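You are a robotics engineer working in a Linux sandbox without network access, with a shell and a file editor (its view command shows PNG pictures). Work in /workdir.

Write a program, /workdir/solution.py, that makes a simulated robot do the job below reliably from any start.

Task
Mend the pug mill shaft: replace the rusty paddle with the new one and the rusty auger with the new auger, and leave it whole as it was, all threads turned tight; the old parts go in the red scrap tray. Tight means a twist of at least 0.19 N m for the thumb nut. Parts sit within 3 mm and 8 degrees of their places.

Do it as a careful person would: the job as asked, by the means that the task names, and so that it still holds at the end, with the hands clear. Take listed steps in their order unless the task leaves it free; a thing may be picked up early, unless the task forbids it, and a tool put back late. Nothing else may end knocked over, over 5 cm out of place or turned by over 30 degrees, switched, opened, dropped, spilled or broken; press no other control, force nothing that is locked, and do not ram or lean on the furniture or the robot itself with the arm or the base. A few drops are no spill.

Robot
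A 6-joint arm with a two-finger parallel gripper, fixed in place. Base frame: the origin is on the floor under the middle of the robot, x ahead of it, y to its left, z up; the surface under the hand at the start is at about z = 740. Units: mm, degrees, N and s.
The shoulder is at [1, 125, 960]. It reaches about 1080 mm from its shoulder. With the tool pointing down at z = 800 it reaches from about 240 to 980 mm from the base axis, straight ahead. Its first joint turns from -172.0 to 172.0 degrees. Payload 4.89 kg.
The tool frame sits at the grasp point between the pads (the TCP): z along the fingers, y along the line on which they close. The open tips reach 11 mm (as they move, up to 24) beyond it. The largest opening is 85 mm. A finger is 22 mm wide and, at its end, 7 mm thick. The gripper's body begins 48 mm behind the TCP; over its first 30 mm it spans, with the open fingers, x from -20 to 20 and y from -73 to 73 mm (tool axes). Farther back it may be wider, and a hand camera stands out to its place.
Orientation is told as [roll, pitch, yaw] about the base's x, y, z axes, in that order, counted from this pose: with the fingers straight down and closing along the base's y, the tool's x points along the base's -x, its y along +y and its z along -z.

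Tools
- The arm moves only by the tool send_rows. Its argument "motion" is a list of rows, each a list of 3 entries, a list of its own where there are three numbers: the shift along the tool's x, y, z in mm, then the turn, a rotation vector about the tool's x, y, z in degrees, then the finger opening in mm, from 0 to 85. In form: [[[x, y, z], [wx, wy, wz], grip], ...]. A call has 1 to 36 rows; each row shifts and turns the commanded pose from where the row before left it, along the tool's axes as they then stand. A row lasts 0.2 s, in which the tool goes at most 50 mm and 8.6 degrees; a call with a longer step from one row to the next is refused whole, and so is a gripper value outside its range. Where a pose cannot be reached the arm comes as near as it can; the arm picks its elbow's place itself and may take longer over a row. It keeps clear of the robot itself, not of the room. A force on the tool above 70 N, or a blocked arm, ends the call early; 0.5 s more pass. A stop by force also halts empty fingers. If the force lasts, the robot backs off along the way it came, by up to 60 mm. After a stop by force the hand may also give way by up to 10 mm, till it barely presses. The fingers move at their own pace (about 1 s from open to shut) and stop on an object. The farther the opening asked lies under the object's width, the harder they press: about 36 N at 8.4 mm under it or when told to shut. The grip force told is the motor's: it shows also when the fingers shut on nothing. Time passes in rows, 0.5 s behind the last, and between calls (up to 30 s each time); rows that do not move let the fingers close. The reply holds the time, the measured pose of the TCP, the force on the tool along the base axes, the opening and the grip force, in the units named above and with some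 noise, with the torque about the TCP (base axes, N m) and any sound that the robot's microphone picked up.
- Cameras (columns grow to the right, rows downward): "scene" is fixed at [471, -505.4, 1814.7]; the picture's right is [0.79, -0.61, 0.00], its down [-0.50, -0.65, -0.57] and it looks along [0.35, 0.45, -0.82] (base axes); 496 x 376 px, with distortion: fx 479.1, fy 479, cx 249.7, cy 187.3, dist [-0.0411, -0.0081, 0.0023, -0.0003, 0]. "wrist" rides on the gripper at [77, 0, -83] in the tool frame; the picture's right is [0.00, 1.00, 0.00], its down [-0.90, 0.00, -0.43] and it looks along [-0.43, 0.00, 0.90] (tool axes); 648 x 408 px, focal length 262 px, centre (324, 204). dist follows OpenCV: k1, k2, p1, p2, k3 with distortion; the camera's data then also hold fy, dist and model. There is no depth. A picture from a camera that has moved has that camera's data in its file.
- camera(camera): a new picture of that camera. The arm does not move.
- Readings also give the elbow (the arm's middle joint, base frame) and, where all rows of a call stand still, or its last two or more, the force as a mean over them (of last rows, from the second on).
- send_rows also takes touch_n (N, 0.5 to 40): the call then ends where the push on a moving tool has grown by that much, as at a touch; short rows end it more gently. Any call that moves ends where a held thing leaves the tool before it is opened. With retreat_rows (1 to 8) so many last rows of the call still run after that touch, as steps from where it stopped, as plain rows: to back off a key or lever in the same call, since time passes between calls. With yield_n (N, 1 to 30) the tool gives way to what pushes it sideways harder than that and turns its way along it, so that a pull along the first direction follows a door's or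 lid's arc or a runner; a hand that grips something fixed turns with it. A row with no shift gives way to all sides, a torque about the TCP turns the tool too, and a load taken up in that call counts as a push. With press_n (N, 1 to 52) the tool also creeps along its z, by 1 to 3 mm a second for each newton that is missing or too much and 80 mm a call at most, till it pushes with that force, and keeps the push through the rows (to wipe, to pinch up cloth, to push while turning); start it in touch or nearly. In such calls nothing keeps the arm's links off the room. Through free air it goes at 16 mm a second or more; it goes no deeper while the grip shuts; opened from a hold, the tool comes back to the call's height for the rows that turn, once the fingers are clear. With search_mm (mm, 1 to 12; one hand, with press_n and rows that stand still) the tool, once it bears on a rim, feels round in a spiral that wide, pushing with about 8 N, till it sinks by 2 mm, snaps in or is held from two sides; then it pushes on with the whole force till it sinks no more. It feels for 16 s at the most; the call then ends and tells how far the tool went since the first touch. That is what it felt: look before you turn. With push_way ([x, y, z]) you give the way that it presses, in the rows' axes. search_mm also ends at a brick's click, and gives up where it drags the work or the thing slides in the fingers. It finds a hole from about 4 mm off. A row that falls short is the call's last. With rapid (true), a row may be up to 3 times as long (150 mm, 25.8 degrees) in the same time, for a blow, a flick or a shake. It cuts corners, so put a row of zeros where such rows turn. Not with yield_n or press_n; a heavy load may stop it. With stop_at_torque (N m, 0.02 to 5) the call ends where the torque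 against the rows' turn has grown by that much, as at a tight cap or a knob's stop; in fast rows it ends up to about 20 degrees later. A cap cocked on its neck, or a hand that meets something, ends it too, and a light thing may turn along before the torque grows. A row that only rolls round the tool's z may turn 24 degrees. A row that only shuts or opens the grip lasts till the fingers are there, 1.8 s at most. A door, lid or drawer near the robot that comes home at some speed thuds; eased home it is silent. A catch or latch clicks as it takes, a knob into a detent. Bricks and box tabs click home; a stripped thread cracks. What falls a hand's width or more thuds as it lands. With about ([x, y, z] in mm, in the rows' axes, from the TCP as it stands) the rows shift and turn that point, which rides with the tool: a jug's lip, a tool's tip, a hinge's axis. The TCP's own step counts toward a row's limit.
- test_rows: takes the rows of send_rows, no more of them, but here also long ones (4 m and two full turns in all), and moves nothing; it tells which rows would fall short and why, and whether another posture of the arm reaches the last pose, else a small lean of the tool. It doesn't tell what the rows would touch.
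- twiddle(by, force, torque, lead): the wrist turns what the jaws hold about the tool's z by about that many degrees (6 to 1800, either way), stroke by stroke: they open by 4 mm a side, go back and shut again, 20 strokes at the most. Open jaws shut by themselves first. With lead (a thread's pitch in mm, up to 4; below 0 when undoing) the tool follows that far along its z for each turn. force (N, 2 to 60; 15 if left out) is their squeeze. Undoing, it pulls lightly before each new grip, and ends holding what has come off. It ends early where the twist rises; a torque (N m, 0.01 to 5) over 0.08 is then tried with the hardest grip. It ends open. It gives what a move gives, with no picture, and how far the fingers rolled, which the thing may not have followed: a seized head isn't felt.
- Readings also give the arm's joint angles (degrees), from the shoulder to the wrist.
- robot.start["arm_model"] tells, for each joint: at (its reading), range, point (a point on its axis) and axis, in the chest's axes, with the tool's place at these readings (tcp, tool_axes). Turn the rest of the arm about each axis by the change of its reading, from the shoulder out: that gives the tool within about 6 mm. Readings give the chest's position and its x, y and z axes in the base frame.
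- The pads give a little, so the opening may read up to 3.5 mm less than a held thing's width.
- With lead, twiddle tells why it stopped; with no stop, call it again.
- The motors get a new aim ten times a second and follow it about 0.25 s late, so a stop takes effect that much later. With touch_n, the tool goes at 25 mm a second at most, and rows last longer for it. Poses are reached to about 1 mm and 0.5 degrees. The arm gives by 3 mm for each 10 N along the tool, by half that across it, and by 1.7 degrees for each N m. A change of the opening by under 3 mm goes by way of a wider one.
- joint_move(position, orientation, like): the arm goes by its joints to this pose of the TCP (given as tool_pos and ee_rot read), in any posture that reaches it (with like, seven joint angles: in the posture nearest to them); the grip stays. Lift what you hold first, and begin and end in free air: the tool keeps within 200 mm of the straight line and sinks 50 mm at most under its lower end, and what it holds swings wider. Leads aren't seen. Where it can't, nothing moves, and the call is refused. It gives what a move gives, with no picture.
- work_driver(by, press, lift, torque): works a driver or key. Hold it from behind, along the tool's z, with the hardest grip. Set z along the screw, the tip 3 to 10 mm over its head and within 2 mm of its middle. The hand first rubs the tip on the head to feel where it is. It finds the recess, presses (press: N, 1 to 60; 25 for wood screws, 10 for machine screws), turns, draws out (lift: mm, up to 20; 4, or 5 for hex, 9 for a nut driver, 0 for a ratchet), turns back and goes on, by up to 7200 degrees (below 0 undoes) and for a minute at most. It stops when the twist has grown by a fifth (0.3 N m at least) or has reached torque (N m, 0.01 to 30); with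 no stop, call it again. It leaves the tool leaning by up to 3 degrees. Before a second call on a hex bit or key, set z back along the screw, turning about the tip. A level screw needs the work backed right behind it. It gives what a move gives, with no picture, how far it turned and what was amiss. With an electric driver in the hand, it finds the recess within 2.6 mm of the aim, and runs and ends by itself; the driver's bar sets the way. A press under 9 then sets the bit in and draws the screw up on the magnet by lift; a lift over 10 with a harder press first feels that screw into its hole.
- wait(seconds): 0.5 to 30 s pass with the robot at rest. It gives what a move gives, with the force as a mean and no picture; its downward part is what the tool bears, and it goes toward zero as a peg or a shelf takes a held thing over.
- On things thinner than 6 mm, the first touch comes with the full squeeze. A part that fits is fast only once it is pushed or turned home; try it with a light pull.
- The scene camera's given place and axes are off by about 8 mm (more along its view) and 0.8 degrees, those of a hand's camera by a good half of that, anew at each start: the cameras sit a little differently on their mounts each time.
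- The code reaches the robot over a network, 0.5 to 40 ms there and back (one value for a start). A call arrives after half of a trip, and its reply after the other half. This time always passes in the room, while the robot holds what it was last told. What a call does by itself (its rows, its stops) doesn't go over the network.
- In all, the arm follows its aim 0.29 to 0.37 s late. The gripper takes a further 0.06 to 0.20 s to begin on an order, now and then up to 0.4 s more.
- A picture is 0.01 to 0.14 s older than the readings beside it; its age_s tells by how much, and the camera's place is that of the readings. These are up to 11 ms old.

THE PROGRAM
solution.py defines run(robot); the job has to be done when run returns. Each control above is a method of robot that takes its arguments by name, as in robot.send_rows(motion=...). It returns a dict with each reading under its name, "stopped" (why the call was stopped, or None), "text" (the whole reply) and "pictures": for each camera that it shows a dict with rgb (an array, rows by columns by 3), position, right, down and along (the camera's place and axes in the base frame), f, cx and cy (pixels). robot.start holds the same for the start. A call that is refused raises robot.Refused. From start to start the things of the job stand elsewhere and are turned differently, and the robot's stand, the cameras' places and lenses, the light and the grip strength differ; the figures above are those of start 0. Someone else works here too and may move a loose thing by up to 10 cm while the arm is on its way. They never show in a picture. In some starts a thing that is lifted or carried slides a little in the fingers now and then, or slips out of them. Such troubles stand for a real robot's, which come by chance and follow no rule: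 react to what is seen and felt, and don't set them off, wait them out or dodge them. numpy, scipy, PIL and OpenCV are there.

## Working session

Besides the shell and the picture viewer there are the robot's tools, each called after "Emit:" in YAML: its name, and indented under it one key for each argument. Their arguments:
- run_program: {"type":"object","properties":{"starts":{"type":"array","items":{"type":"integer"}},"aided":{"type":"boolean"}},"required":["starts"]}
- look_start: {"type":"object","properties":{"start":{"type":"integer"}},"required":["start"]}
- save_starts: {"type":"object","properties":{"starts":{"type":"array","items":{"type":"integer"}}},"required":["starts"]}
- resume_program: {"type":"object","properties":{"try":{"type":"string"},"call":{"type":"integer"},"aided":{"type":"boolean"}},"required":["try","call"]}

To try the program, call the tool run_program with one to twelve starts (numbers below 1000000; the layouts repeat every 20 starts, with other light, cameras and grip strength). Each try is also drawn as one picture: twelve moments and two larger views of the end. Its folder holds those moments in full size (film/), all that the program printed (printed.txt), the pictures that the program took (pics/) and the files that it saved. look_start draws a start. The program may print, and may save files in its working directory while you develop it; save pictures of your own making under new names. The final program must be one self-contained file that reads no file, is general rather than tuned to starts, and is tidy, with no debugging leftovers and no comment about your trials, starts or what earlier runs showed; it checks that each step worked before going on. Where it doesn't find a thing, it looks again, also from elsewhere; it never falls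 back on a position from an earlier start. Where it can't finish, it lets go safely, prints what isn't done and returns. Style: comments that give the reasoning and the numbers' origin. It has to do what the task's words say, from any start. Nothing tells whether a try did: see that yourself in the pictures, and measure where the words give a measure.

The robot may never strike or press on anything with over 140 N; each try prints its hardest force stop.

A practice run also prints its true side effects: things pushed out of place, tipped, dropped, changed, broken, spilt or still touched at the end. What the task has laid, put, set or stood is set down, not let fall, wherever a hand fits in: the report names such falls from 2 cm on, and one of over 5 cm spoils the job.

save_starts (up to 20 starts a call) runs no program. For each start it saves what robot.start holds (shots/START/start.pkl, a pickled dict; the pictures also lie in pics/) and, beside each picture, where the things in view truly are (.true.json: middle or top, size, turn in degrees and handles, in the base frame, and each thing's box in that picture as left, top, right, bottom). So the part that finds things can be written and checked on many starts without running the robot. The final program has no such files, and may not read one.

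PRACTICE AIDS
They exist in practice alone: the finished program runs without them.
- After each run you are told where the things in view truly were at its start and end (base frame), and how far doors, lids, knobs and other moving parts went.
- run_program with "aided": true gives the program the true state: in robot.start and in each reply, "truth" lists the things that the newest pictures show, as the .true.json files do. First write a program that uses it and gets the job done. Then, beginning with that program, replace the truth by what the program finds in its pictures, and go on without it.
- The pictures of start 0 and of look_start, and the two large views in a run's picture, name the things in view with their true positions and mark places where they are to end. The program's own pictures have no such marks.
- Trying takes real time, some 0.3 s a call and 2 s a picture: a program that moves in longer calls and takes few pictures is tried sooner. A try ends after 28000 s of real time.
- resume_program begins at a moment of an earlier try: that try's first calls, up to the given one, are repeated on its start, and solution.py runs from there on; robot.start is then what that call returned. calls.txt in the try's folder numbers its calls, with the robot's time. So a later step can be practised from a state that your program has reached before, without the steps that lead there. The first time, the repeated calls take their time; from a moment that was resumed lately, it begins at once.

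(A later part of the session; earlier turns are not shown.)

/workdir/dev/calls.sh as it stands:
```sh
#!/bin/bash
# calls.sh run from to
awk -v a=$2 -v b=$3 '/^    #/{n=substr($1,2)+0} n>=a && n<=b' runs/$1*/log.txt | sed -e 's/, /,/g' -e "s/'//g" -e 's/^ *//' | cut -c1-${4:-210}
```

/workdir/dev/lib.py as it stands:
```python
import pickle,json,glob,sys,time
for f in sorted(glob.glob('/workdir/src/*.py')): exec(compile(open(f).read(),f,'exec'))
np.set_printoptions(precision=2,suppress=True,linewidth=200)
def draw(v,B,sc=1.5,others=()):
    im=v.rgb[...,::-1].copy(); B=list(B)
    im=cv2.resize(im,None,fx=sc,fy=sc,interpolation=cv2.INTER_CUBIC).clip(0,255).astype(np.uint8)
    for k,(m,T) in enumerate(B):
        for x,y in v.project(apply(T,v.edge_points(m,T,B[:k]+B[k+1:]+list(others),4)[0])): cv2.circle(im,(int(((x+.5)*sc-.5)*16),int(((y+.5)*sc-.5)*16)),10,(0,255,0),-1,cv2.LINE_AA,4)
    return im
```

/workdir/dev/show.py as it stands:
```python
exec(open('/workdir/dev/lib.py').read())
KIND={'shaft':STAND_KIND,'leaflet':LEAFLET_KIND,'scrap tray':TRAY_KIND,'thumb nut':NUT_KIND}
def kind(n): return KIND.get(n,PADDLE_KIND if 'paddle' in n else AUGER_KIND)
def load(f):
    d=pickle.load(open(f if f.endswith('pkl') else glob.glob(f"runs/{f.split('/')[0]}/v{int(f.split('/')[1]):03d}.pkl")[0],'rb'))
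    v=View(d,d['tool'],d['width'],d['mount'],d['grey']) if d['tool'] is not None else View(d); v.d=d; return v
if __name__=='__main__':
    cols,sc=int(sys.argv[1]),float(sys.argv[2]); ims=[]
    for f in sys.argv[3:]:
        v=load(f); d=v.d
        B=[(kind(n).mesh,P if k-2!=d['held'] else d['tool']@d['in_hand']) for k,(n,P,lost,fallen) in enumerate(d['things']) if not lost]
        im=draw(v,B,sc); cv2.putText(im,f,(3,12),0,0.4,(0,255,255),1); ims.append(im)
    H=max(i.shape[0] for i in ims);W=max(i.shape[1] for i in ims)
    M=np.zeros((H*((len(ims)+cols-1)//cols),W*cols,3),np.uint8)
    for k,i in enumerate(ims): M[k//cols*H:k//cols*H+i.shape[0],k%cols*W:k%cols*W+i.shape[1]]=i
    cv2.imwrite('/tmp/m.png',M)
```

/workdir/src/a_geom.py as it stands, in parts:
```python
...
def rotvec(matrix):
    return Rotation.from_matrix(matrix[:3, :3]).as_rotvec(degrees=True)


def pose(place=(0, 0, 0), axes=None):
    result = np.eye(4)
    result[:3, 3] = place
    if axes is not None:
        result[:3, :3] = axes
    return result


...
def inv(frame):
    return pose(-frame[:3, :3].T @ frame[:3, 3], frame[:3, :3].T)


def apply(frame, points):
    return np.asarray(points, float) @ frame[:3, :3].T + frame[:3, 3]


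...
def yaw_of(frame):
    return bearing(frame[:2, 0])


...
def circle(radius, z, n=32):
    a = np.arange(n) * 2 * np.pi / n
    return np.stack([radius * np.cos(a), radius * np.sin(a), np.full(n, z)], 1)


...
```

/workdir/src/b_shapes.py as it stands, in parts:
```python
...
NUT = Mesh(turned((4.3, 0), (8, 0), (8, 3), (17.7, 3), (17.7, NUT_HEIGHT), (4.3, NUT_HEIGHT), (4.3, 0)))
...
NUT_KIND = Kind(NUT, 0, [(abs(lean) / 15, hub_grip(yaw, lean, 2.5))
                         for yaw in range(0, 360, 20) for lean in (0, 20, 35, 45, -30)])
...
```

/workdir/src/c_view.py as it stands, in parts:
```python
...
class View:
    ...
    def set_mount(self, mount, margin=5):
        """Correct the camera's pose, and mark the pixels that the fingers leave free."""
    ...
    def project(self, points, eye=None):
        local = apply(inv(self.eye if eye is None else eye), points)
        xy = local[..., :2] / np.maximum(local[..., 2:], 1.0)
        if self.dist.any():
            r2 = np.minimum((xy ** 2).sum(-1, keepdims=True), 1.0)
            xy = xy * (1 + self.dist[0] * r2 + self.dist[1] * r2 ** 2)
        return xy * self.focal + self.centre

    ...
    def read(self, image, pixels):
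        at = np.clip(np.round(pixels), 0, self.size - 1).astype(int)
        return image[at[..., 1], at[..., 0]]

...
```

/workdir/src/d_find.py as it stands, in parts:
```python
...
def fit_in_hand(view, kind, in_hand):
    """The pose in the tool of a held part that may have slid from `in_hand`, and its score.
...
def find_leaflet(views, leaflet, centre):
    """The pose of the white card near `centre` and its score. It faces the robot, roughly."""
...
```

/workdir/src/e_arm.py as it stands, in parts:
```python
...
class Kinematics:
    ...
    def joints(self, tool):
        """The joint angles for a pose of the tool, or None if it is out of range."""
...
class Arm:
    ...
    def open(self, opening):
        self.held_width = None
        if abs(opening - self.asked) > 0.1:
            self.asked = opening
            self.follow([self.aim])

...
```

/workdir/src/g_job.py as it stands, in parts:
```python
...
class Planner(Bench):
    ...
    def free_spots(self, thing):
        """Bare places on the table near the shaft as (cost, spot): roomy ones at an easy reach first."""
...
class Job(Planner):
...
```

Emit:
run_program:
  starts: [8,9,10,11,12,13,14,15,16,17,18,19]
  aided: true

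```text
start 8: the program ran to its end; ended at 528 s after 274 calls; force stops 0; side effects: none; picture: runs/012_start8/film.png
truly, at the start (base frame, mm): paddle middle [247.0, -813.0, 794.0], turned -135.0 degrees; paddle middle [247.0, -813.0, 822.0], turned -45.0 degrees; paddle middle [66.0, -860.0, 754.0], turned -106.0 degrees; paddle middle [247.0, -813.0, 878.0], turned -45.0 degrees; auger middle [404.0, -893.0, 767.0], turned -127.0 degrees; thumb nut middle [247.0, -813.0, 955.0], turned -135.0 degrees; rusty paddle middle [247.0, -813.0, 850.0], turned -135.0 degrees; rusty auger middle [247.0, -813.0, 919.0], turned -135.0 degrees; red scrap tray top [467.0, -594.0, 744.0], turned -135.0 degrees
truly, at the end (base frame, mm): paddle middle [247.0, -813.0, 794.0], turned -135.0 degrees; paddle middle [247.0, -813.0, 822.0], turned -45.0 degrees; paddle middle [247.0, -813.0, 850.0], turned -135.0 degrees; paddle middle [247.0, -814.0, 878.0], turned -45.0 degrees; auger middle [247.0, -814.0, 919.0], turned -135.0 degrees; thumb nut middle [247.0, -813.0, 955.0], turned -125.0 degrees; rusty paddle middle [426.0, -610.0, 758.0], turned -75.0 degrees; rusty auger middle [514.0, -587.0, 771.0], turned -45.0 degrees; red scrap tray top [467.0, -594.0, 744.0], turned -135.0 degrees
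[0s #0] survey
[28s #15] move thumb nut table_places
[135s #62] move rusty auger tray_places
[166s #76] move good paddle table_places
[196s #90] move rusty paddle tray_places
[234s #107] move new paddle shaft_places
[293s #145] move good paddle shaft_places
[344s #177] move new auger shaft_places
[391s #209] move thumb nut shaft_places
[444s #234] tighten
The shaft is mended.
end t 527.6 calls 274 pics 22 cpu 14

start 9: the program ran to its end; ended at 869 s after 345 calls; force stops 0; side effects: none; picture: runs/012_start9/film.png
truly, at the start (base frame, mm): paddle middle [601.0, -530.0, 794.0], turned -135.0 degrees; paddle middle [601.0, -530.0, 822.0], turned -45.0 degrees; paddle middle [276.0, -679.0, 754.0], turned -76.0 degrees; paddle middle [601.0, -530.0, 878.0], turned -45.0 degrees; auger middle [472.0, -770.0, 767.0], turned -89.0 degrees; thumb nut middle [601.0, -530.0, 955.0], turned -135.0 degrees; rusty paddle middle [601.0, -530.0, 850.0], turned -135.0 degrees; rusty auger middle [601.0, -530.0, 919.0], turned -135.0 degrees; red scrap tray top [820.0, -311.0, 744.0], turned -135.0 degrees
truly, at the end (base frame, mm): paddle middle [601.0, -530.0, 794.0], turned -135.0 degrees; paddle middle [601.0, -530.0, 822.0], turned -45.0 degrees; paddle middle [276.0, -679.0, 754.0], turned -76.0 degrees; paddle middle [601.0, -530.0, 878.0], turned -45.0 degrees; auger middle [472.0, -770.0, 767.0], turned -89.0 degrees; thumb nut middle [477.0, -386.0, 748.0], turned -150.0 degrees; rusty paddle middle [601.0, -530.0, 850.0], turned -135.0 degrees; rusty auger middle [601.0, -531.0, 919.0], turned -136.0 degrees; red scrap tray top [820.0, -311.0, 744.0], turned -135.0 degrees; scrap tray middle [820.0, -311.0, 755.0], turned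 -135.0 degrees; leaflet middle [579.0, -1006.0, 873.0], turned -129.0 degrees
[0s #0] survey
[27s #15] move thumb nut table_places
[133s #59] move rusty auger tray_places
Setback: it left the fingers
Setback: the rusty auger isn't to be seen
Setback: the rusty auger isn't to be seen
Setback: the rusty auger isn't to be seen
Setback: the rusty auger isn't to be seen
Setback: the rusty auger isn't to be seen
Setback: there is no place to look from
[679s #285] move rusty auger tray_places
Setback: the rusty auger isn't to be seen
Setback: there is no place to look from
[869s #345] move rusty auger tray_places
Setback: there is no place to look from
[869s #345] move rusty auger tray_places
Setback: there is no place to look from
[869s #345] move rusty auger tray_places
Setback: there is no place to look from
[869s #345] move rusty auger tray_places
Setback: there is no place to look from
[869s #345] move rusty auger tray_places
Setback: there is no place to look from
[869s #345] move rusty auger tray_places
Setback: there is no place to look from
[869s #345] move rusty auger tray_places
Setback: there is no place to look from
[869s #345] move rusty auger tray_places
Setback: there is no place to look from
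[869s #345] move rusty auger tray_places
Setback: there is no place to look from
[869s #345] move rusty auger tray_places
Setback: there is no place to look from
[869s #345] move rusty auger tray_places
Setback: there is no place to look from
[869s #345] move rusty auger tray_places
Setback: there is no place to look from
[869s #345] move rusty auger tray_places
Setback: there is no place to look from
[869s #345] move rusty auger tray_places
Setback: there is no place to look from
[869s #345] move rusty auger tray_places
Setback: there is no place to look from
[869s #345] move rusty auger tray_places
Setback: there is no place to look from
Not done: there were too many setbacks
end t 869.3 calls 345 pics 102 cpu 664

start 10: the program ran to its end; ended at 613 s after 312 calls; force stops 0; side effects: none; picture: runs/012_start10/film.png
truly, at the start (base frame, mm): paddle middle [601.0, -460.0, 794.0], turned -135.0 degrees; paddle middle [601.0, -460.0, 822.0], turned -45.0 degrees; paddle middle [352.0, -512.0, 754.0], turned 89.0 degrees; paddle middle [601.0, -460.0, 878.0], turned -45.0 degrees; auger middle [562.0, -674.0, 767.0], turned -57.0 degrees; thumb nut middle [601.0, -460.0, 955.0], turned -135.0 degrees; rusty paddle middle [601.0, -460.0, 850.0], turned -135.0 degrees; rusty auger middle [601.0, -460.0, 919.0], turned -135.0 degrees; red scrap tray top [820.0, -240.0, 744.0], turned -135.0 degrees
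truly, at the end (base frame, mm): paddle middle [601.0, -460.0, 794.0], turned -135.0 degrees; paddle middle [601.0, -460.0, 822.0], turned -45.0 degrees; paddle middle [602.0, -460.0, 850.0], turned -135.0 degrees; paddle middle [602.0, -460.0, 878.0], turned -45.0 degrees; auger middle [601.0, -460.0, 919.0], turned 45.0 degrees; thumb nut middle [601.0, -460.0, 955.0], turned -159.0 degrees; rusty paddle middle [828.0, -281.0, 758.0], turned -165.0 degrees; rusty auger middle [825.0, -194.0, 771.0], turned 165.0 degrees; red scrap tray top [820.0, -240.0, 744.0], turned -135.0 degrees
[0s #0] survey
[27s #15] move thumb nut table_places
Setback: it left the fingers
[137s #63] move rusty auger tray_places
[169s #76] move good paddle table_places
Setback: it left the fingers
[220s #94] move rusty paddle tray_places
[259s #109] move new paddle shaft_places
[318s #144] move good paddle shaft_places
[365s #172] move new auger shaft_places
Setback: it left the fingers
[405s #195] move new auger shaft_places
[452s #221] move thumb nut shaft_places
Setback: it left the fingers
[487s #244] move thumb nut shaft_places
[523s #268] tighten
The shaft is mended.
end t 613.4 calls 312 pics 37 cpu 52

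start 11: the program ran to its end; ended at 530 s after 273 calls; force stops 0; side effects: none; picture: runs/012_start11/film.png
truly, at the start (base frame, mm): paddle middle [350.0, -700.0, 794.0], turned -180.0 degrees; paddle middle [350.0, -700.0, 822.0], turned -90.0 degrees; paddle middle [170.0, -525.0, 754.0], turned -162.0 degrees; paddle middle [350.0, -700.0, 878.0], turned -90.0 degrees; auger middle [35.0, -800.0, 767.0], turned 35.0 degrees; thumb nut middle [350.0, -700.0, 955.0], turned -180.0 degrees; rusty paddle middle [350.0, -700.0, 850.0], turned -180.0 degrees; rusty auger middle [350.0, -700.0, 919.0], turned -180.0 degrees; red scrap tray top [660.0, -700.0, 744.0], turned -180.0 degrees
truly, at the end (base frame, mm): paddle middle [350.0, -700.0, 794.0], turned 180.0 degrees; paddle middle [350.0, -700.0, 822.0], turned -90.0 degrees; paddle middle [350.0, -699.0, 850.0], turned 0.0 degrees; paddle middle [350.0, -700.0, 878.0], turned -90.0 degrees; auger middle [350.0, -699.0, 919.0], turned -180.0 degrees; thumb nut middle [350.0, -700.0, 955.0], turned 168.0 degrees; rusty paddle middle [698.0, -685.0, 758.0], turned 120.0 degrees; rusty auger middle [623.0, -733.0, 771.0], turned 120.0 degrees; red scrap tray top [660.0, -700.0, 744.0], turned -180.0 degrees
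[0s #0] survey
[30s #16] move thumb nut table_places
[135s #59] move rusty auger tray_places
[168s #76] move good paddle table_places
[198s #90] move rusty paddle tray_places
[234s #103] move new paddle shaft_places
[300s #140] move good paddle shaft_places
[352s #172] move new auger shaft_places
[400s #199] move thumb nut shaft_places
[437s #223] tighten
The shaft is mended.
end t 530.0 calls 273 pics 22 cpu 13

start 12: the program ran to its end; ended at 493 s after 263 calls; force stops 0; side effects: none; picture: runs/012_start12/film.png
truly, at the start (base frame, mm): paddle middle [742.0, 247.0, 794.0], turned -45.0 degrees; paddle middle [742.0, 247.0, 822.0], turned 45.0 degrees; paddle middle [702.0, 56.0, 754.0], turned -24.0 degrees; paddle middle [742.0, 247.0, 878.0], turned 45.0 degrees; auger middle [928.0, 215.0, 767.0], turned -35.0 degrees; thumb nut middle [742.0, 247.0, 955.0], turned -45.0 degrees; rusty paddle middle [742.0, 247.0, 850.0], turned -45.0 degrees; rusty auger middle [742.0, 247.0, 919.0], turned -45.0 degrees; red scrap tray top [523.0, 467.0, 744.0], turned -45.0 degrees
truly, at the end (base frame, mm): paddle middle [742.0, 247.0, 794.0], turned -45.0 degrees; paddle middle [742.0, 247.0, 822.0], turned 45.0 degrees; paddle middle [742.0, 247.0, 850.0], turned -45.0 degrees; paddle middle [742.0, 247.0, 878.0], turned 45.0 degrees; auger middle [743.0, 247.0, 919.0], turned -45.0 degrees; thumb nut middle [742.0, 247.0, 955.0], turned -30.0 degrees; rusty paddle middle [541.0, 425.0, 758.0], turned 14.0 degrees; rusty auger middle [536.0, 511.0, 771.0], turned 45.0 degrees; red scrap tray top [523.0, 467.0, 744.0], turned -45.0 degrees
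[0s #0] survey
[28s #15] move thumb nut table_places
[133s #62] move rusty auger tray_places
[164s #76] move good paddle table_places
[195s #91] move rusty paddle tray_places
[232s #106] move new paddle shaft_places
[281s #136] move good paddle shaft_places
[329s #166] move new auger shaft_places
[368s #191] move thumb nut shaft_places
[408s #219] tighten
The shaft is mended.
end t 493.3 calls 263 pics 23 cpu 16

start 13: the program ran to its end; ended at 498 s after 260 calls; force stops 0; side effects: none; picture: runs/012_start13/film.png
truly, at the start (base frame, mm): paddle middle [650.0, 400.0, 794.0], turned -90.0 degrees; paddle middle [650.0, 400.0, 822.0], turned 0.0 degrees; paddle middle [608.0, 183.0, 754.0], turned -22.0 degrees; paddle middle [650.0, 400.0, 878.0], turned 0.0 degrees; auger middle [777.0, 244.0, 767.0], turned -85.0 degrees; thumb nut middle [650.0, 400.0, 955.0], turned -90.0 degrees; rusty paddle middle [650.0, 400.0, 850.0], turned -90.0 degrees; rusty auger middle [650.0, 400.0, 919.0], turned -90.0 degrees; red scrap tray top [650.0, 710.0, 744.0], turned -90.0 degrees
truly, at the end (base frame, mm): paddle middle [650.0, 400.0, 794.0], turned -90.0 degrees; paddle middle [650.0, 400.0, 822.0], turned 0.0 degrees; paddle middle [650.0, 400.0, 850.0], turned 90.0 degrees; paddle middle [650.0, 400.0, 878.0], turned 0.0 degrees; auger middle [650.0, 400.0, 919.0], turned -90.0 degrees; thumb nut middle [650.0, 400.0, 955.0], turned -110.0 degrees; rusty paddle middle [661.0, 666.0, 758.0], turned -150.0 degrees; rusty auger middle [622.0, 745.0, 771.0], turned -119.0 degrees; red scrap tray top [650.0, 710.0, 744.0], turned -90.0 degrees
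[0s #0] survey
[28s #15] move thumb nut table_places
[130s #59] move rusty auger tray_places
[160s #73] move good paddle table_places
[190s #87] move rusty paddle tray_places
[228s #102] move new paddle shaft_places
[282s #133] move good paddle shaft_places
[328s #161] move new auger shaft_places
[378s #196] move thumb nut shaft_places
[417s #221] tighten
The shaft is mended.
end t 497.8 calls 260 pics 22 cpu 15

start 14: the program ran to its end; ended at 24 s after 15 calls; force stops 0; side effects: none; picture: runs/012_start14/film.png
truly, at the start (base frame, mm): paddle middle [350.0, 800.0, 794.0], turned 0.0 degrees; paddle middle [350.0, 800.0, 822.0], turned 90.0 degrees; paddle middle [622.0, 797.0, 754.0], turned -140.0 degrees; paddle middle [350.0, 800.0, 878.0], turned 90.0 degrees; auger middle [347.0, 640.0, 767.0], turned -107.0 degrees; thumb nut middle [350.0, 800.0, 955.0], turned 0.0 degrees; rusty paddle middle [350.0, 800.0, 850.0], turned 0.0 degrees; rusty auger middle [350.0, 800.0, 919.0], turned 0.0 degrees; red scrap tray top [40.0, 800.0, 744.0], turned 0.0 degrees
truly, at the end (base frame, mm): paddle middle [350.0, 800.0, 794.0], turned 0.0 degrees; paddle middle [350.0, 800.0, 822.0], turned 90.0 degrees; paddle middle [622.0, 797.0, 754.0], turned -140.0 degrees; paddle middle [350.0, 800.0, 878.0], turned 90.0 degrees; auger middle [347.0, 640.0, 767.0], turned -107.0 degrees; thumb nut middle [350.0, 800.0, 955.0], turned 0.0 degrees; rusty paddle middle [350.0, 800.0, 850.0], turned 0.0 degrees; rusty auger middle [350.0, 800.0, 919.0], turned 0.0 degrees; red scrap tray top [40.0, 800.0, 744.0], turned 0.0 degrees; leaflet middle [635.0, 1074.0, 873.0], turned -5.0 degrees; scrap tray middle [40.0, 800.0, 755.0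], turned 0.0 degrees
[0s #0] survey
[24s #15] move thumb nut table_places
Setback: there is no free way for the arm
[24s #15] move thumb nut table_places
Setback: there is no free way for the arm
[24s #15] move thumb nut table_places
Setback: there is no free way for the arm
[24s #15] move thumb nut table_places
Setback: there is no free way for the arm
[24s #15] move thumb nut table_places
Setback: there is no free way for the arm
[24s #15] move thumb nut table_places
Setback: there is no free way for the arm
[24s #15] move thumb nut table_places
Setback: there is no free way for the arm
[24s #15] move thumb nut table_places
Setback: there is no free way for the arm
[24s #15] move thumb nut table_places
Setback: there is no free way for the arm
[24s #15] move thumb nut table_places
Setback: there is no free way for the arm
[24s #15] move thumb nut table_places
Setback: there is no free way for the arm
[24s #15] move thumb nut table_places
Setback: there is no free way for the arm
[24s #15] move thumb nut table_places
Setback: there is no free way for the arm
[24s #15] move thumb nut table_places
Setback: there is no free way for the arm
[24s #15] move thumb nut table_places
Setback: there is no free way for the arm
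[24s #15] move thumb nut table_places
Setback: there is no free way for the arm
[24s #15] move thumb nut table_places
Setback: there is no free way for the arm
[24s #15] move thumb nut table_places
Setback: there is no free way for the arm
[24s #15] move thumb nut table_places
Setback: there is no free way for the arm
[24s #15] move thumb nut table_places
Setback: there is no free way for the arm
[24s #15] move thumb nut table_places
Setback: there is no free way for the arm
[24s #15] move thumb nut table_places
Setback: there is no free way for the arm
[24s #15] move thumb nut table_places
Setback: there is no free way for the arm
[24s #15] move thumb nut table_places
Setback: there is no free way for the arm
[24s #15] move thumb nut table_places
Setback: there is no free way for the arm
Not done: there were too many setbacks
end t 24.0 calls 15 pics 5 cpu 4

start 15: the program ran to its end; ended at 680 s after 391 calls; force stops 0; side effects: none; picture: runs/012_start15/film.png
truly, at the start (base frame, mm): paddle middle [813.0, 318.0, 794.0], turned -45.0 degrees; paddle middle [813.0, 318.0, 822.0], turned 45.0 degrees; paddle middle [872.0, 19.0, 754.0], turned -42.0 degrees; paddle middle [813.0, 318.0, 878.0], turned 45.0 degrees; auger middle [759.0, 123.0, 767.0], turned -175.0 degrees; thumb nut middle [813.0, 318.0, 955.0], turned -45.0 degrees; rusty paddle middle [813.0, 318.0, 850.0], turned -45.0 degrees; rusty auger middle [813.0, 318.0, 919.0], turned -45.0 degrees; red scrap tray top [594.0, 538.0, 744.0], turned -45.0 degrees
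truly, at the end (base frame, mm): paddle middle [813.0, 318.0, 794.0], turned -45.0 degrees; paddle middle [813.0, 318.0, 822.0], turned 45.0 degrees; paddle middle [813.0, 318.0, 850.0], turned -46.0 degrees; paddle middle [813.0, 318.0, 878.0], turned 45.0 degrees; auger middle [813.0, 318.0, 919.0], turned 135.0 degrees; thumb nut middle [813.0, 318.0, 955.0], turned -34.0 degrees; rusty paddle middle [611.0, 499.0, 758.0], turned 15.0 degrees; rusty auger middle [605.0, 583.0, 771.0], turned 45.0 degrees; red scrap tray top [594.0, 538.0, 744.0], turned -45.0 degrees
[0s #0] survey
[26s #15] move thumb nut table_places
[129s #59] move rusty auger tray_places
[162s #73] move good paddle table_places
[196s #90] move rusty paddle tray_places
[236s #107] move new paddle shaft_places
[279s #128] move new paddle shaft_places
[306s #149] move new paddle shaft_places
[336s #172] move new paddle shaft_places
[362s #191] move new paddle shaft_places
[388s #210] move new paddle shaft_places
[414s #229] move new paddle shaft_places
Setback: the new paddle has moved
[420s #236] move new paddle shaft_places
[465s #265] move good paddle shaft_places
[513s #294] move new auger shaft_places
[556s #322] move thumb nut shaft_places
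[592s #347] tighten
The shaft is mended.
end t 680.0 calls 391 pics 43 cpu 25

start 16: the program ran to its end; ended at 534 s after 273 calls; force stops 0; side effects: none; picture: runs/012_start16/film.png
truly, at the start (base frame, mm): paddle middle [495.0, 636.0, 794.0], turned -45.0 degrees; paddle middle [495.0, 636.0, 822.0], turned 45.0 degrees; paddle middle [355.0, 481.0, 754.0], turned 158.0 degrees; paddle middle [495.0, 636.0, 878.0], turned 45.0 degrees; auger middle [560.0, 330.0, 767.0], turned -23.0 degrees; thumb nut middle [495.0, 636.0, 955.0], turned -45.0 degrees; rusty paddle middle [495.0, 636.0, 850.0], turned -45.0 degrees; rusty auger middle [495.0, 636.0, 919.0], turned -45.0 degrees; red scrap tray top [276.0, 856.0, 744.0], turned -45.0 degrees
truly, at the end (base frame, mm): paddle middle [495.0, 636.0, 794.0], turned -45.0 degrees; paddle middle [495.0, 636.0, 822.0], turned 45.0 degrees; paddle middle [495.0, 637.0, 850.0], turned -45.0 degrees; paddle middle [495.0, 636.0, 878.0], turned 45.0 degrees; auger middle [495.0, 637.0, 919.0], turned 135.0 degrees; thumb nut middle [495.0, 636.0, 955.0], turned -60.0 degrees; rusty paddle middle [318.0, 863.0, 758.0], turned -75.0 degrees; rusty auger middle [229.0, 861.0, 771.0], turned -104.0 degrees; red scrap tray top [276.0, 856.0, 744.0], turned -45.0 degrees
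[0s #0] survey
[28s #15] move thumb nut table_places
[134s #58] move rusty auger tray_places
[164s #72] move good paddle table_places
[197s #89] move rusty paddle tray_places
[235s #104] move new paddle shaft_places
[297s #141] move good paddle shaft_places
[346s #172] move new auger shaft_places
[399s #203] move thumb nut shaft_places
[442s #231] tighten
The shaft is mended.
end t 533.5 calls 273 pics 22 cpu 13

start 17: the program ran to its end; ended at 519 s after 277 calls; force stops 0; side effects: none; picture: runs/012_start17/film.png
truly, at the start (base frame, mm): paddle middle [460.0, 672.0, 794.0], turned -45.0 degrees; paddle middle [460.0, 672.0, 822.0], turned 45.0 degrees; paddle middle [439.0, 455.0, 754.0], turned 168.0 degrees; paddle middle [460.0, 672.0, 878.0], turned 45.0 degrees; auger middle [654.0, 574.0, 767.0], turned -17.0 degrees; thumb nut middle [460.0, 672.0, 955.0], turned -45.0 degrees; rusty paddle middle [460.0, 672.0, 850.0], turned -45.0 degrees; rusty auger middle [460.0, 672.0, 919.0], turned -45.0 degrees
truly, at the end (base frame, mm): paddle middle [460.0, 672.0, 794.0], turned -45.0 degrees; paddle middle [460.0, 672.0, 822.0], turned 45.0 degrees; paddle middle [459.0, 671.0, 850.0], turned -45.0 degrees; paddle middle [460.0, 672.0, 878.0], turned 45.0 degrees; auger middle [460.0, 671.0, 919.0], turned 135.0 degrees; thumb nut middle [460.0, 672.0, 955.0], turned -48.0 degrees; rusty paddle middle [204.0, 911.0, 758.0], turned -105.0 degrees; rusty auger middle [291.0, 890.0, 771.0], turned -105.0 degrees; red scrap tray top [240.0, 891.0, 744.0], turned -45.0 degrees
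[0s #0] survey
[26s #15] move thumb nut table_places
[132s #62] move rusty auger tray_places
[165s #79] move good paddle table_places
[196s #94] move rusty paddle tray_places
[235s #111] move new paddle shaft_places
[294s #144] move good paddle shaft_places
[342s #175] move new auger shaft_places
[395s #209] move thumb nut shaft_places
[432s #233] tighten
The shaft is mended.
end t 518.5 calls 277 pics 22 cpu 14

start 18: the program ran to its end; ended at 532 s after 276 calls; force stops 0; side effects: none; picture: runs/012_start18/film.png
truly, at the start (base frame, mm): paddle middle [650.0, 200.0, 794.0], turned -90.0 degrees; paddle middle [650.0, 200.0, 822.0], turned 0.0 degrees; paddle middle [740.0, -121.0, 754.0], turned -150.0 degrees; paddle middle [650.0, 200.0, 878.0], turned 0.0 degrees; auger middle [734.0, 22.0, 767.0], turned -62.0 degrees; thumb nut middle [650.0, 200.0, 955.0], turned -90.0 degrees; rusty paddle middle [650.0, 200.0, 850.0], turned -90.0 degrees; rusty auger middle [650.0, 200.0, 919.0], turned -90.0 degrees; red scrap tray top [650.0, 510.0, 744.0], turned -90.0 degrees
truly, at the end (base frame, mm): paddle middle [650.0, 200.0, 794.0], turned -90.0 degrees; paddle middle [650.0, 200.0, 822.0], turned 0.0 degrees; paddle middle [650.0, 200.0, 850.0], turned -89.0 degrees; paddle middle [650.0, 200.0, 878.0], turned 0.0 degrees; auger middle [650.0, 200.0, 919.0], turned 90.0 degrees; thumb nut middle [650.0, 200.0, 955.0], turned -89.0 degrees; rusty paddle middle [637.0, 547.0, 758.0], turned -150.0 degrees; rusty auger middle [681.0, 472.0, 771.0], turned -150.0 degrees; red scrap tray top [650.0, 510.0, 744.0], turned -90.0 degrees
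[0s #0] survey
[28s #15] move thumb nut table_places
[135s #60] move rusty auger tray_places
[167s #74] move good paddle table_places
[200s #91] move rusty paddle tray_places
[237s #105] move new paddle shaft_places
[294s #140] move good paddle shaft_places
[350s #176] move new auger shaft_places
[402s #208] move thumb nut shaft_places
[445s #233] tighten
The shaft is mended.
end t 532.1 calls 276 pics 22 cpu 14

start 19: the program ran to its end; ended at 501 s after 266 calls; force stops 0; side effects: none; picture: runs/012_start19/film.png
truly, at the start (base frame, mm): paddle middle [650.0, 100.0, 794.0], turned -90.0 degrees; paddle middle [650.0, 100.0, 822.0], turned 0.0 degrees; paddle middle [868.0, 109.0, 754.0], turned 36.0 degrees; paddle middle [650.0, 100.0, 878.0], turned 0.0 degrees; auger middle [653.0, -110.0, 767.0], turned -171.0 degrees; thumb nut middle [650.0, 100.0, 955.0], turned -90.0 degrees; rusty paddle middle [650.0, 100.0, 850.0], turned -90.0 degrees; rusty auger middle [650.0, 100.0, 919.0], turned -90.0 degrees; red scrap tray top [650.0, 410.0, 744.0], turned -90.0 degrees
truly, at the end (base frame, mm): paddle middle [650.0, 100.0, 794.0], turned -90.0 degrees; paddle middle [650.0, 100.0, 822.0], turned 0.0 degrees; paddle middle [650.0, 99.0, 850.0], turned 90.0 degrees; paddle middle [650.0, 99.0, 878.0], turned 0.0 degrees; auger middle [650.0, 99.0, 919.0], turned -90.0 degrees; thumb nut middle [650.0, 100.0, 955.0], turned -80.0 degrees; rusty paddle middle [635.0, 449.0, 758.0], turned -150.0 degrees; rusty auger middle [682.0, 373.0, 771.0], turned -150.0 degrees; red scrap tray top [650.0, 410.0, 744.0], turned -90.0 degrees
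[0s #0] survey
[27s #15] move thumb nut table_places
[129s #58] move rusty auger tray_places
[161s #73] move good paddle table_places
[190s #87] move rusty paddle tray_places
[228s #101] move new paddle shaft_places
[282s #138] move good paddle shaft_places
[332s #169] move new auger shaft_places
[375s #198] move thumb nut shaft_places
[416s #222] tighten
The shaft is mended.
end t 501.1 calls 266 pics 22 cpu 13
```

```bash
cd /workdir; grep -v '^    #' runs/012_start15/log.txt | sed -n '/236s/,/465s/p' | grep -- '->\|!!!' | cut -c1-190; dev/calls.sh 012_start14 1 16 150 | head -24; python dev/show.py 3 0.7 012_start14/3 012_start14/6 012_start14/9 012_start14/12 012_start14/15
```

```text
  -> locate cpu 0.5 new paddle: [872.5  19.1 754.3] yaw 137.7 tilt 0.0  ERR [0.5 0.1 0.3] yaw -0.3 truetilt 0
  -> choose cpu 0.0 None
  -> choose cpu 0.0 grip lean 20 goal [813.2 628.5 740.4] yaw -142 tilt 0
  -> reach cpu 0.1 new paddle: [872.4  19.3 754.4] yaw 137.9 tilt 0.0  ERR [0.4 0.3 0.4] yaw -0.1 truetilt 0 lean 20
  -> choose cpu 0.0 grip lean 20 goal [813.2 628.5 740.4] yaw -142 tilt 0
  -> check_grip slid [-0.4 -0.1 -0.6] [ 0.2  0.1 -0.1] new paddle: [815.5 629.9 800.3] yaw -142.7 tilt 0.2  ERR [-0.5  0.9  1.3] yaw 0.3 truetilt 0
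  -> locate cpu 0.1 new paddle: [816.  629.4 754.4] yaw -142.7 tilt 0.0  ERR [0.  0.4 0.4] yaw 0.3 truetilt 0
  -> choose cpu 0.0 None
  -> choose cpu 0.0 grip lean 20 goal [813.2 628.5 740.4] yaw -142 tilt 0
  -> reach cpu 0.1 new paddle: [815.9 629.4 754.6] yaw -142.7 tilt 0.0  ERR [-0.1  0.4  0.6] yaw 0.3 truetilt 0 lean 20
  -> choose cpu 0.0 grip lean 20 goal [813.2 628.5 740.4] yaw -142 tilt 0
  -> check_grip slid [-0.3  0.1  0. ] [-0.1  0.1  0.1] new paddle: [814.2 628.5 798.9] yaw -142.3 tilt 0.2  ERR [0.2 0.5 0.9] yaw -0.3 truetilt 0
  -> locate cpu 0.1 new paddle: [813.3 627.9 754.4] yaw -142.4 tilt 0.0  ERR [ 0.3 -0.1  0.4] yaw -0.4 truetilt 0
  -> choose cpu 0.0 None
  -> choose cpu 0.0 grip lean 20 goal [813.2 628.5 740.4] yaw -142 tilt 0
  -> reach cpu 0.1 new paddle: [813.3 627.6 754.7] yaw -142.2 tilt 0.0  ERR [ 0.3 -0.4  0.7] yaw -0.2 truetilt 0 lean 20
  -> choose cpu 0.0 grip lean 20 goal [813.2 628.5 740.4] yaw -142 tilt 0
  -> check_grip slid [-0.6  0.6  0.2] [-0.1  0.1 -0. ] new paddle: [812.8 628.2 800.1] yaw -142.2 tilt 0.3  ERR [0.8 0.2 1.1] yaw -0.2 truetilt 0
  -> locate cpu 0.1 new paddle: [811.9 627.5 754.4] yaw -142.3 tilt 0.0  ERR [-0.1  0.5  0.4] yaw -0.3 truetilt 0
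  -> choose cpu 0.0 None
  -> choose cpu 0.0 grip lean 20 goal [813.2 628.5 740.4] yaw -142 tilt 0
  -> reach cpu 0.1 new paddle: [811.9 627.4 754.5] yaw -142.2 tilt 0.0  ERR [-0.1  0.4  0.5] yaw -0.2 truetilt 0 lean 20
  -> choose cpu 0.0 grip lean 20 goal [813.2 628.5 740.4] yaw -142 tilt 0
  -> check_grip slid [-0.1  0.1 -0.1] [ 0.1  0.3 -0. ] new paddle: [813.5 628.5 798.9] yaw -142.2 tilt 0.3  ERR [0.5 0.5 0.9] yaw -0.2 truetilt 0
  -> locate cpu 0.1 new paddle: [813.5 628.4 754.4] yaw -142.3 tilt 0.0  ERR [-0.5  0.4  0.4] yaw -0.3 truetilt 0
  -> choose cpu 0.0 None
  -> choose cpu 0.0 grip lean 20 goal [813.2 628.5 740.4] yaw -142 tilt 0
  -> reach cpu 0.1 new paddle: [813.5 628.2 754.5] yaw -142.2 tilt 0.0  ERR [-0.5  0.2  0.5] yaw -0.2 truetilt 0 lean 20
  -> choose cpu 0.0 grip lean 20 goal [813.2 628.5 740.4] yaw -142 tilt 0
  -> check_grip slid [-0.5  0.5  0. ] [-0.2  0.2  0. ] new paddle: [812.7 629.4 800.6] yaw -142.2 tilt 0.3  ERR [-0.3  0.4  0.6] yaw -0.2 truetilt 0
  -> locate cpu 0.1 new paddle: [813.  628.3 754.4] yaw -142.2 tilt 0.0  ERR [0.  0.3 0.4] yaw -0.2 truetilt 0
  -> choose cpu 0.0 None
  -> choose cpu 0.0 grip lean 20 goal [813.2 628.5 740.4] yaw -142 tilt 0
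  -> reach cpu 0.1 new paddle: [813.1 628.5 754.6] yaw -142.2 tilt 0.0  ERR [0.1 0.5 0.6] yaw -0.2 truetilt 0 lean 20
  -> choose cpu 0.0 grip lean 20 goal [813.2 628.5 740.4] yaw -142 tilt 0
  -> check_grip slid [-0.1  0.2 -0.1] [-0.4  0.1  0.1] new paddle: [813.2 627.8 798.6] yaw -142.2 tilt 0.5  ERR [ 0.2 -0.2  0.6] yaw -0.2 truetilt 0
  -> locate cpu 0.1 new paddle: [813.9 627.4 754.4] yaw -142.2 tilt 0.0  ERR [-0.1  0.4  0.4] yaw -0.2 truetilt 0
  -> choose cpu 0.0 None
  -> choose cpu 0.0 grip lean 20 goal [813.2 628.5 740.4] yaw -142 tilt 0
!!! [420s #236] SETBACK the new paddle has moved
  -> locate cpu 0.4 new paddle: [797.3 678.5 754.4] yaw 37.0 tilt 0.0  ERR [0.3 0.5 0.4] yaw 0.0 truetilt 0
  -> choose cpu 0.0 grip lean 42 goal [813.2 318.5 836.4] yaw -45 tilt 0
  -> reach cpu 0.1 new paddle: [797.3 678.7 754.3] yaw 37.2 tilt 0.0  ERR [0.3 0.7 0.3] yaw 0.2 truetilt 0 lean 42
  -> choose cpu 0.0 grip lean 42 goal [813.2 318.5 836.4] yaw -45 tilt 0
  -> check_grip slid [-0.1  0.3 -0.2] [-0.4 -0.2 -0. ] new paddle: [814.1 319.8 994.3] yaw -44.9 tilt 0.3  ERR [ 1.1 -0.2  0.3] yaw 0.1 truetilt 0
  -> slide_home cpu 0.0 True off [ 0.8 -0.5  0.3]
#1 t3.4 rows13  [277.2,684.4,1130.6] [0.0,0.1,68.0] F [0.9,-0.5,0.2] M [0.0,0.03,-0.01] w 85.3 0.0 q6 -6.3  
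#2 t4.2 rows1  [277.3,684.4,1130.5] [0.0,0.1,67.9] F [0.02,0.2,0.24] M [0.01,0.02,-0.01] w 85.3 0.1 q6 -6.3  
#3 picture wrist
#4 t10.6 rows17  [292.3,817.1,1023.9] [-0.1,-9.9,-23.3] F [-0.2,0.3,0.0] M [0.0,-0.01,-0.01] w 85.3 0.1 q6 91.2  
#5 t11.4 rows1  [292.4,817.1,1023.9] [-0.1,-9.9,-23.3] F [-0.08,0.0,0.05] M [0.01,-0.02,-0.02] w 85.3 0.1 q6 91.2  
#6 picture wrist
#7 t14.2 rows11  [235.6,753.1,978.4] [-0.2,-39.9,22.1] F [-0.2,-0.5,-0.8] M [-0.01,0.03,0.0] w 85.3 0.1 q6 46.9  
#8 t15.0 rows1  [235.5,753.2,978.4] [-0.3,-39.9,22.0] F [0.24,0.24,0.22] M [0.0,0.02,0.0] w 85.3 0.0 q6 47.0  
#9 picture wrist
#10 t19.5 rows19  [385.3,688.7,978.3] [-0.1,-40.2,111.7] F [0.4,0.4,0.3] M [-0.02,0.0,0.0] w 85.3 0.0 q6 -62.7  
#11 t20.3 rows1  [385.3,688.8,978.3] [-0.1,-40.2,111.7] F [-0.12,-0.06,0.09] M [-0.04,0.03,-0.02] w 85.3 0.1 q6 -62.6  
#12 picture wrist
#13 t23.2 rows11  [392.7,773.8,1023.0] [-0.2,-10.1,156.7] F [-0.6,0.3,-0.6] M [0.0,0.01,0.03] w 85.3 0.1 q6 -102.2  
#14 t24.0 rows1  [392.8,773.8,1023.8] [-0.2,-10.2,156.6] F [-0.35,-0.09,0.05] M [-0.02,0.04,-0.03] w 85.3 0.0 q6 -102.1  
#15 picture wrist
-> survey cpu 4.1 stand [350.4 800.2 740.1] yaw 0.04 mount [-3.6  3.9  0.2] [-0.4 -0.2  0.3] leaflet False
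rusty paddle: [350.4 800.2 850.1] yaw 0.0 tilt 0.0  ERR [0.4 0.2 0.1] yaw 0.0 truetilt 0
scrap tray: [ 41.1 800.8 744. ] yaw 179.5 tilt 0.2  ERR [ 1.1  0.8 -0. ] yaw -0.5 truetilt None
new auger: [346.8 639.6 766.8] yaw 73.5 tilt 0.0  ERR [-0.2 -0.4 -0.2] yaw 0.5 truetilt 0
new paddle: [622.9 796.4 754. ] yaw 40.2 tilt 0.0  ERR [ 0.9 -0.6 -0. ] yaw 0.2 truetilt 0
[24s #15] move thumb nut table_places
[24s #15] unscrew
[24s #15] reach thumb nut 
!!! [24s #15] SETBACK there is no free way for the arm
```

View /tmp/m.png

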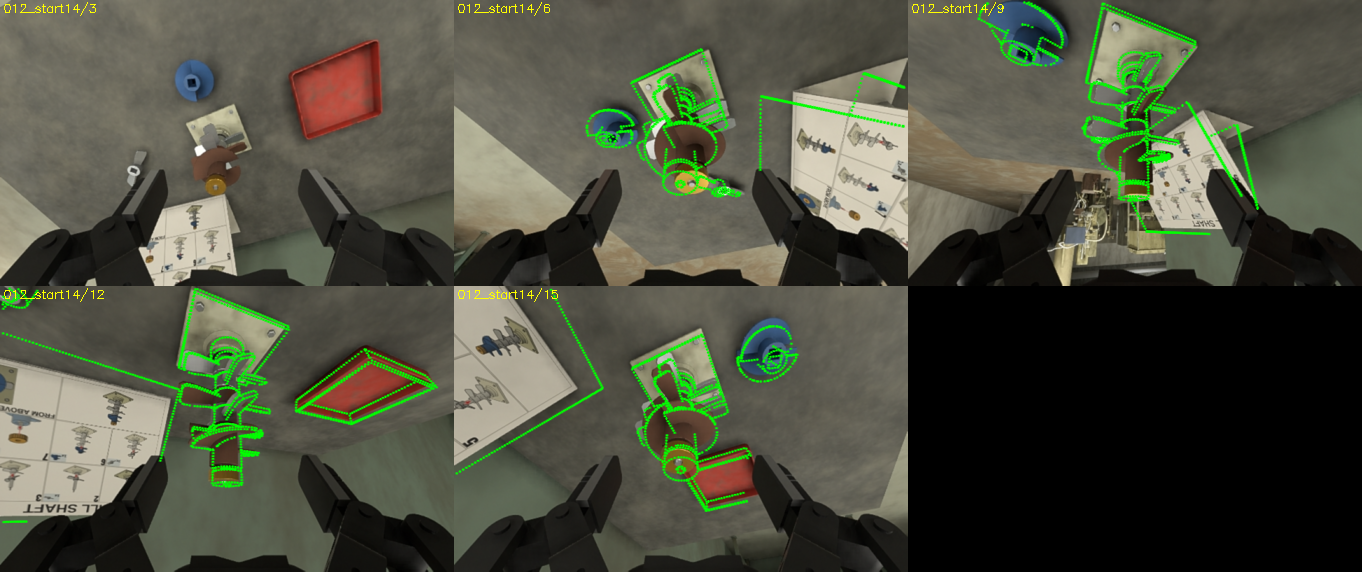

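```bash
cd /workdir; cat > dev/t9.py <<'EOF'
exec(open('/workdir/dev/show.py').read().split("if __name__")[0])
class R: pass
def restore(run,n):
    s=int(run.split('start')[1])%20; r=R(); r.start=pickle.load(open(f'shots/{s}/start.pkl','rb')); j=Job(r)
    v=load(f'{run}/{n}'); d=v.d; j.mount,j.grey,j.table=d['mount'],d['grey'],d['table']
    for t,(nm,P,lost,fallen) in zip([j.stand,j.leaflet,*j.movable],d['things']): t.pose,t.lost,t.fallen=P,lost,fallen
    j.stack=[j.movable[k] for k in d['stack']]
    if d['held'] is not None: j.held=j.movable[d['held']]; j.in_hand=j.as_gripped=d['in_hand']
    j.arm.aim=j.arm.at=d['tool']; j.arm.q=j.arm.kinematics.joints(d['tool']); j.arm.opening=d['width']
    j.plan_view=load(sorted(glob.glob(f'runs/{run}/v*.pkl'))[0])
    return j,v
def pics(run): return [int(f[-7:-4]) for f in sorted(glob.glob(f'runs/{run}/v*.pkl'))]
if __name__=='__main__':
    ims=[]
    for run in sys.argv[1:]:
        j,v=restore(run,pics(run)[6]); pv=j.plan_view
        im=pv.rgb[...,::-1].astype(np.uint8).copy(); im[pv.busy]=(255,0,255)
        for c,sp in j.free_spots(j.new_paddle): cv2.circle(im,tuple(pv.project(sp).astype(int)),3,(0,255,0),-1)
        ims.append(im)
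    cv2.imwrite('/tmp/m.png',np.vstack([np.hstack(ims[k:k+2]) for k in range(0,len(ims),2)]))
EOF
python dev/t9.py 012_start15 012_start16 012_start8 012_start11
```

```text
(no output)
```

View /tmp/m.png

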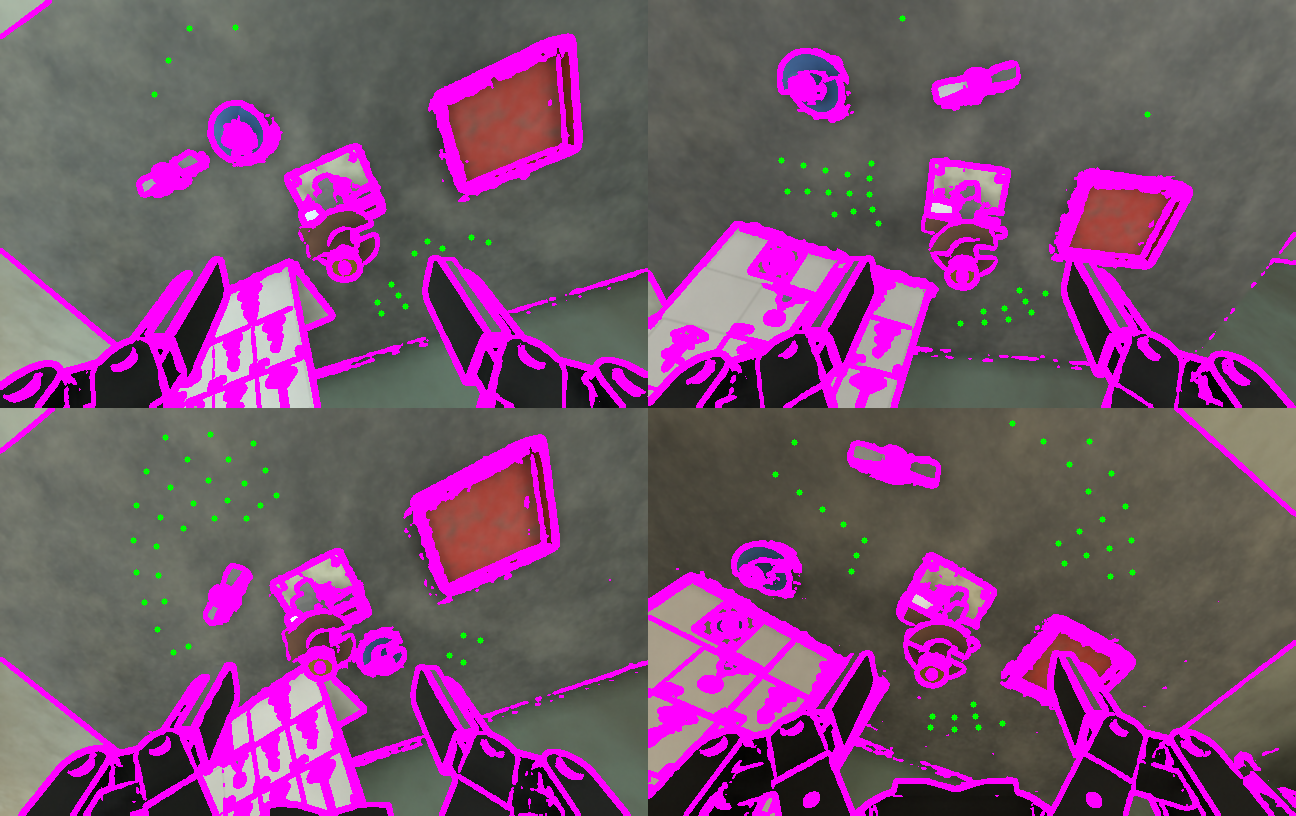

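```bash
cd /workdir; cat > /tmp/e.py <<'EOF'
exec(open('/workdir/dev/t9.py').read().split("if __name__=='__main__':\n    ims")[0])
ims=[];E=[]
for f in sorted(glob.glob('runs/012*/v*.pkl')+glob.glob('runs/009*/v*.pkl')):
    d=pickle.load(open(f,'rb'))
    if d['held']!=3: continue
    v=load(f); H,sc=fit_in_hand(v,NUT_KIND,d['in_hand']); P=v.tool@H
    t=[t for t in d['truth'] if t['name']=='thumb nut'][0]
    e=(apply(P,[0,0,8.5])-t['centre'])@v.tool[:3,:3]; e0=(apply(v.tool@d['in_hand'],[0,0,8.5])-t['centre'])@v.tool[:3,:3]
    E.append(np.r_[e0,e,rotvec(H@inv(d['in_hand']))[1],sc])
    if len(ims)<3 and len(E)%5==0:
        ims.append(np.vstack([draw(v,B,4)[4*170:4*300,4*270:4*378] for B in ([],[(NUT,P)])]))
E=np.array(E); print(len(E),E.mean(0),E.std(0)); cv2.imwrite('/tmp/m.png',np.hstack(ims))
EOF
python /tmp/e.py
cat > dev/t10.py <<'EOF'
exec(open('/workdir/dev/t9.py').read().split("if __name__=='__main__':\n    ims")[0])
L=pickle.load(open('dev/leaflets.pkl','rb'))
for run in sorted(r.split('/')[1] for p in sys.argv[1:] for r in glob.glob('runs/'+p)):
    s=int(run.split('start')[1]); P=pics(run); V=[load(f'{run}/{n}') for n in P[:5]]
    j,v=restore(run,P[min(5,len(P)-1)]); T=L[s%20]
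    def e(F): d=inv(T)@F; return f'{d[0,3]:5.0f}{d[1,3]:5.0f}{yaw_of(d):5.0f}'
    first=V[1].d['things'][1][1]
    for w in V: w.set_mount(j.mount)
    t0=time.time(); F,sc=find_leaflet(V,j.leaflet,j.stand.pose[:3,3])
    print(run,'first',e(first),'| final',e(j.leaflet.pose),'| refound',e(F),f'{sc:.2f} {time.time()-t0:.0f}s',flush=True)
EOF
python dev/t10.py '009*' '012*'
```

```text
38 [-0.21  0.06 -0.36 -1.06 -0.08  0.34 -0.57  0.84] [0.68 0.41 0.72 0.52 0.4  0.48 0.61 0.02]
009_start0 first    24    1   -0 | final    18   40   -1 | refound    18   40   -1 0.40 2s
009_start2 first    -4  -14   -0 | final    13   24   -1 | refound    13   24   -0 0.45 2s
009_start3 first    18   -5    1 | final    13   38   -0 | refound    13   38   -0 0.41 2s
009_start4 first    16  -30    0 | final     5  -14   -8 | refound    11   42   -2 0.50 2s
009_start5 first    16  -26    6 | final    47    4   10 | refound    29   39   -2 0.40 2s
009_start6 first    20   24   -1 | final    24   23   -2 | refound    24   23   -2 0.39 2s
009_start7 first    32  -35   -1 | final    -1  -42  -19 | refound    35   57   -4 0.51 2s
009_start8 first    20   -9    6 | final    27   25    6 | refound    26   24    6 0.44 2s
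012_start10 first     6   -5   -1 | final    12   29   -1 | refound    12   31   -1 0.50 2s
012_start11 first   -21  -48    3 | final     4  -29    3 | refound    22   57   -2 0.63 2s
012_start12 first   -11   -5    0 | final     5   29   -2 | refound    -3   32    1 0.44 2s
012_start13 first    12   11   15 | final     4   43    2 | refound     4   43    2 0.49 2s
012_start14 first     8  -21   -6 | final     8  -21   -6 | refound    31   51   -2 0.42 2s
012_start15 first     6  -27    1 | final   -11  -58   -8 | refound     7   20   -1 0.36 2s
012_start16 first    -4  -35    3 | final    25   41    0 | refound    17   44   -1 0.49 2s
012_start17 first    39   24    7 | final    22   49   -1 | refound    22   52   -1 0.45 2s
012_start18 first     8  -20   -1 | final    17   42   -2 | refound    17   43   -1 0.48 2s
012_start19 first    14  -25   -1 | final    41  -14   -1 | refound    35   64   -1 0.48 1s
012_start8 first    19   -8    5 | final    27   25    6 | refound    27   24    6 0.40 2s
012_start9 first     0    1    5 | final    12   32    0 | refound    12   31   -0 0.43 2s
```

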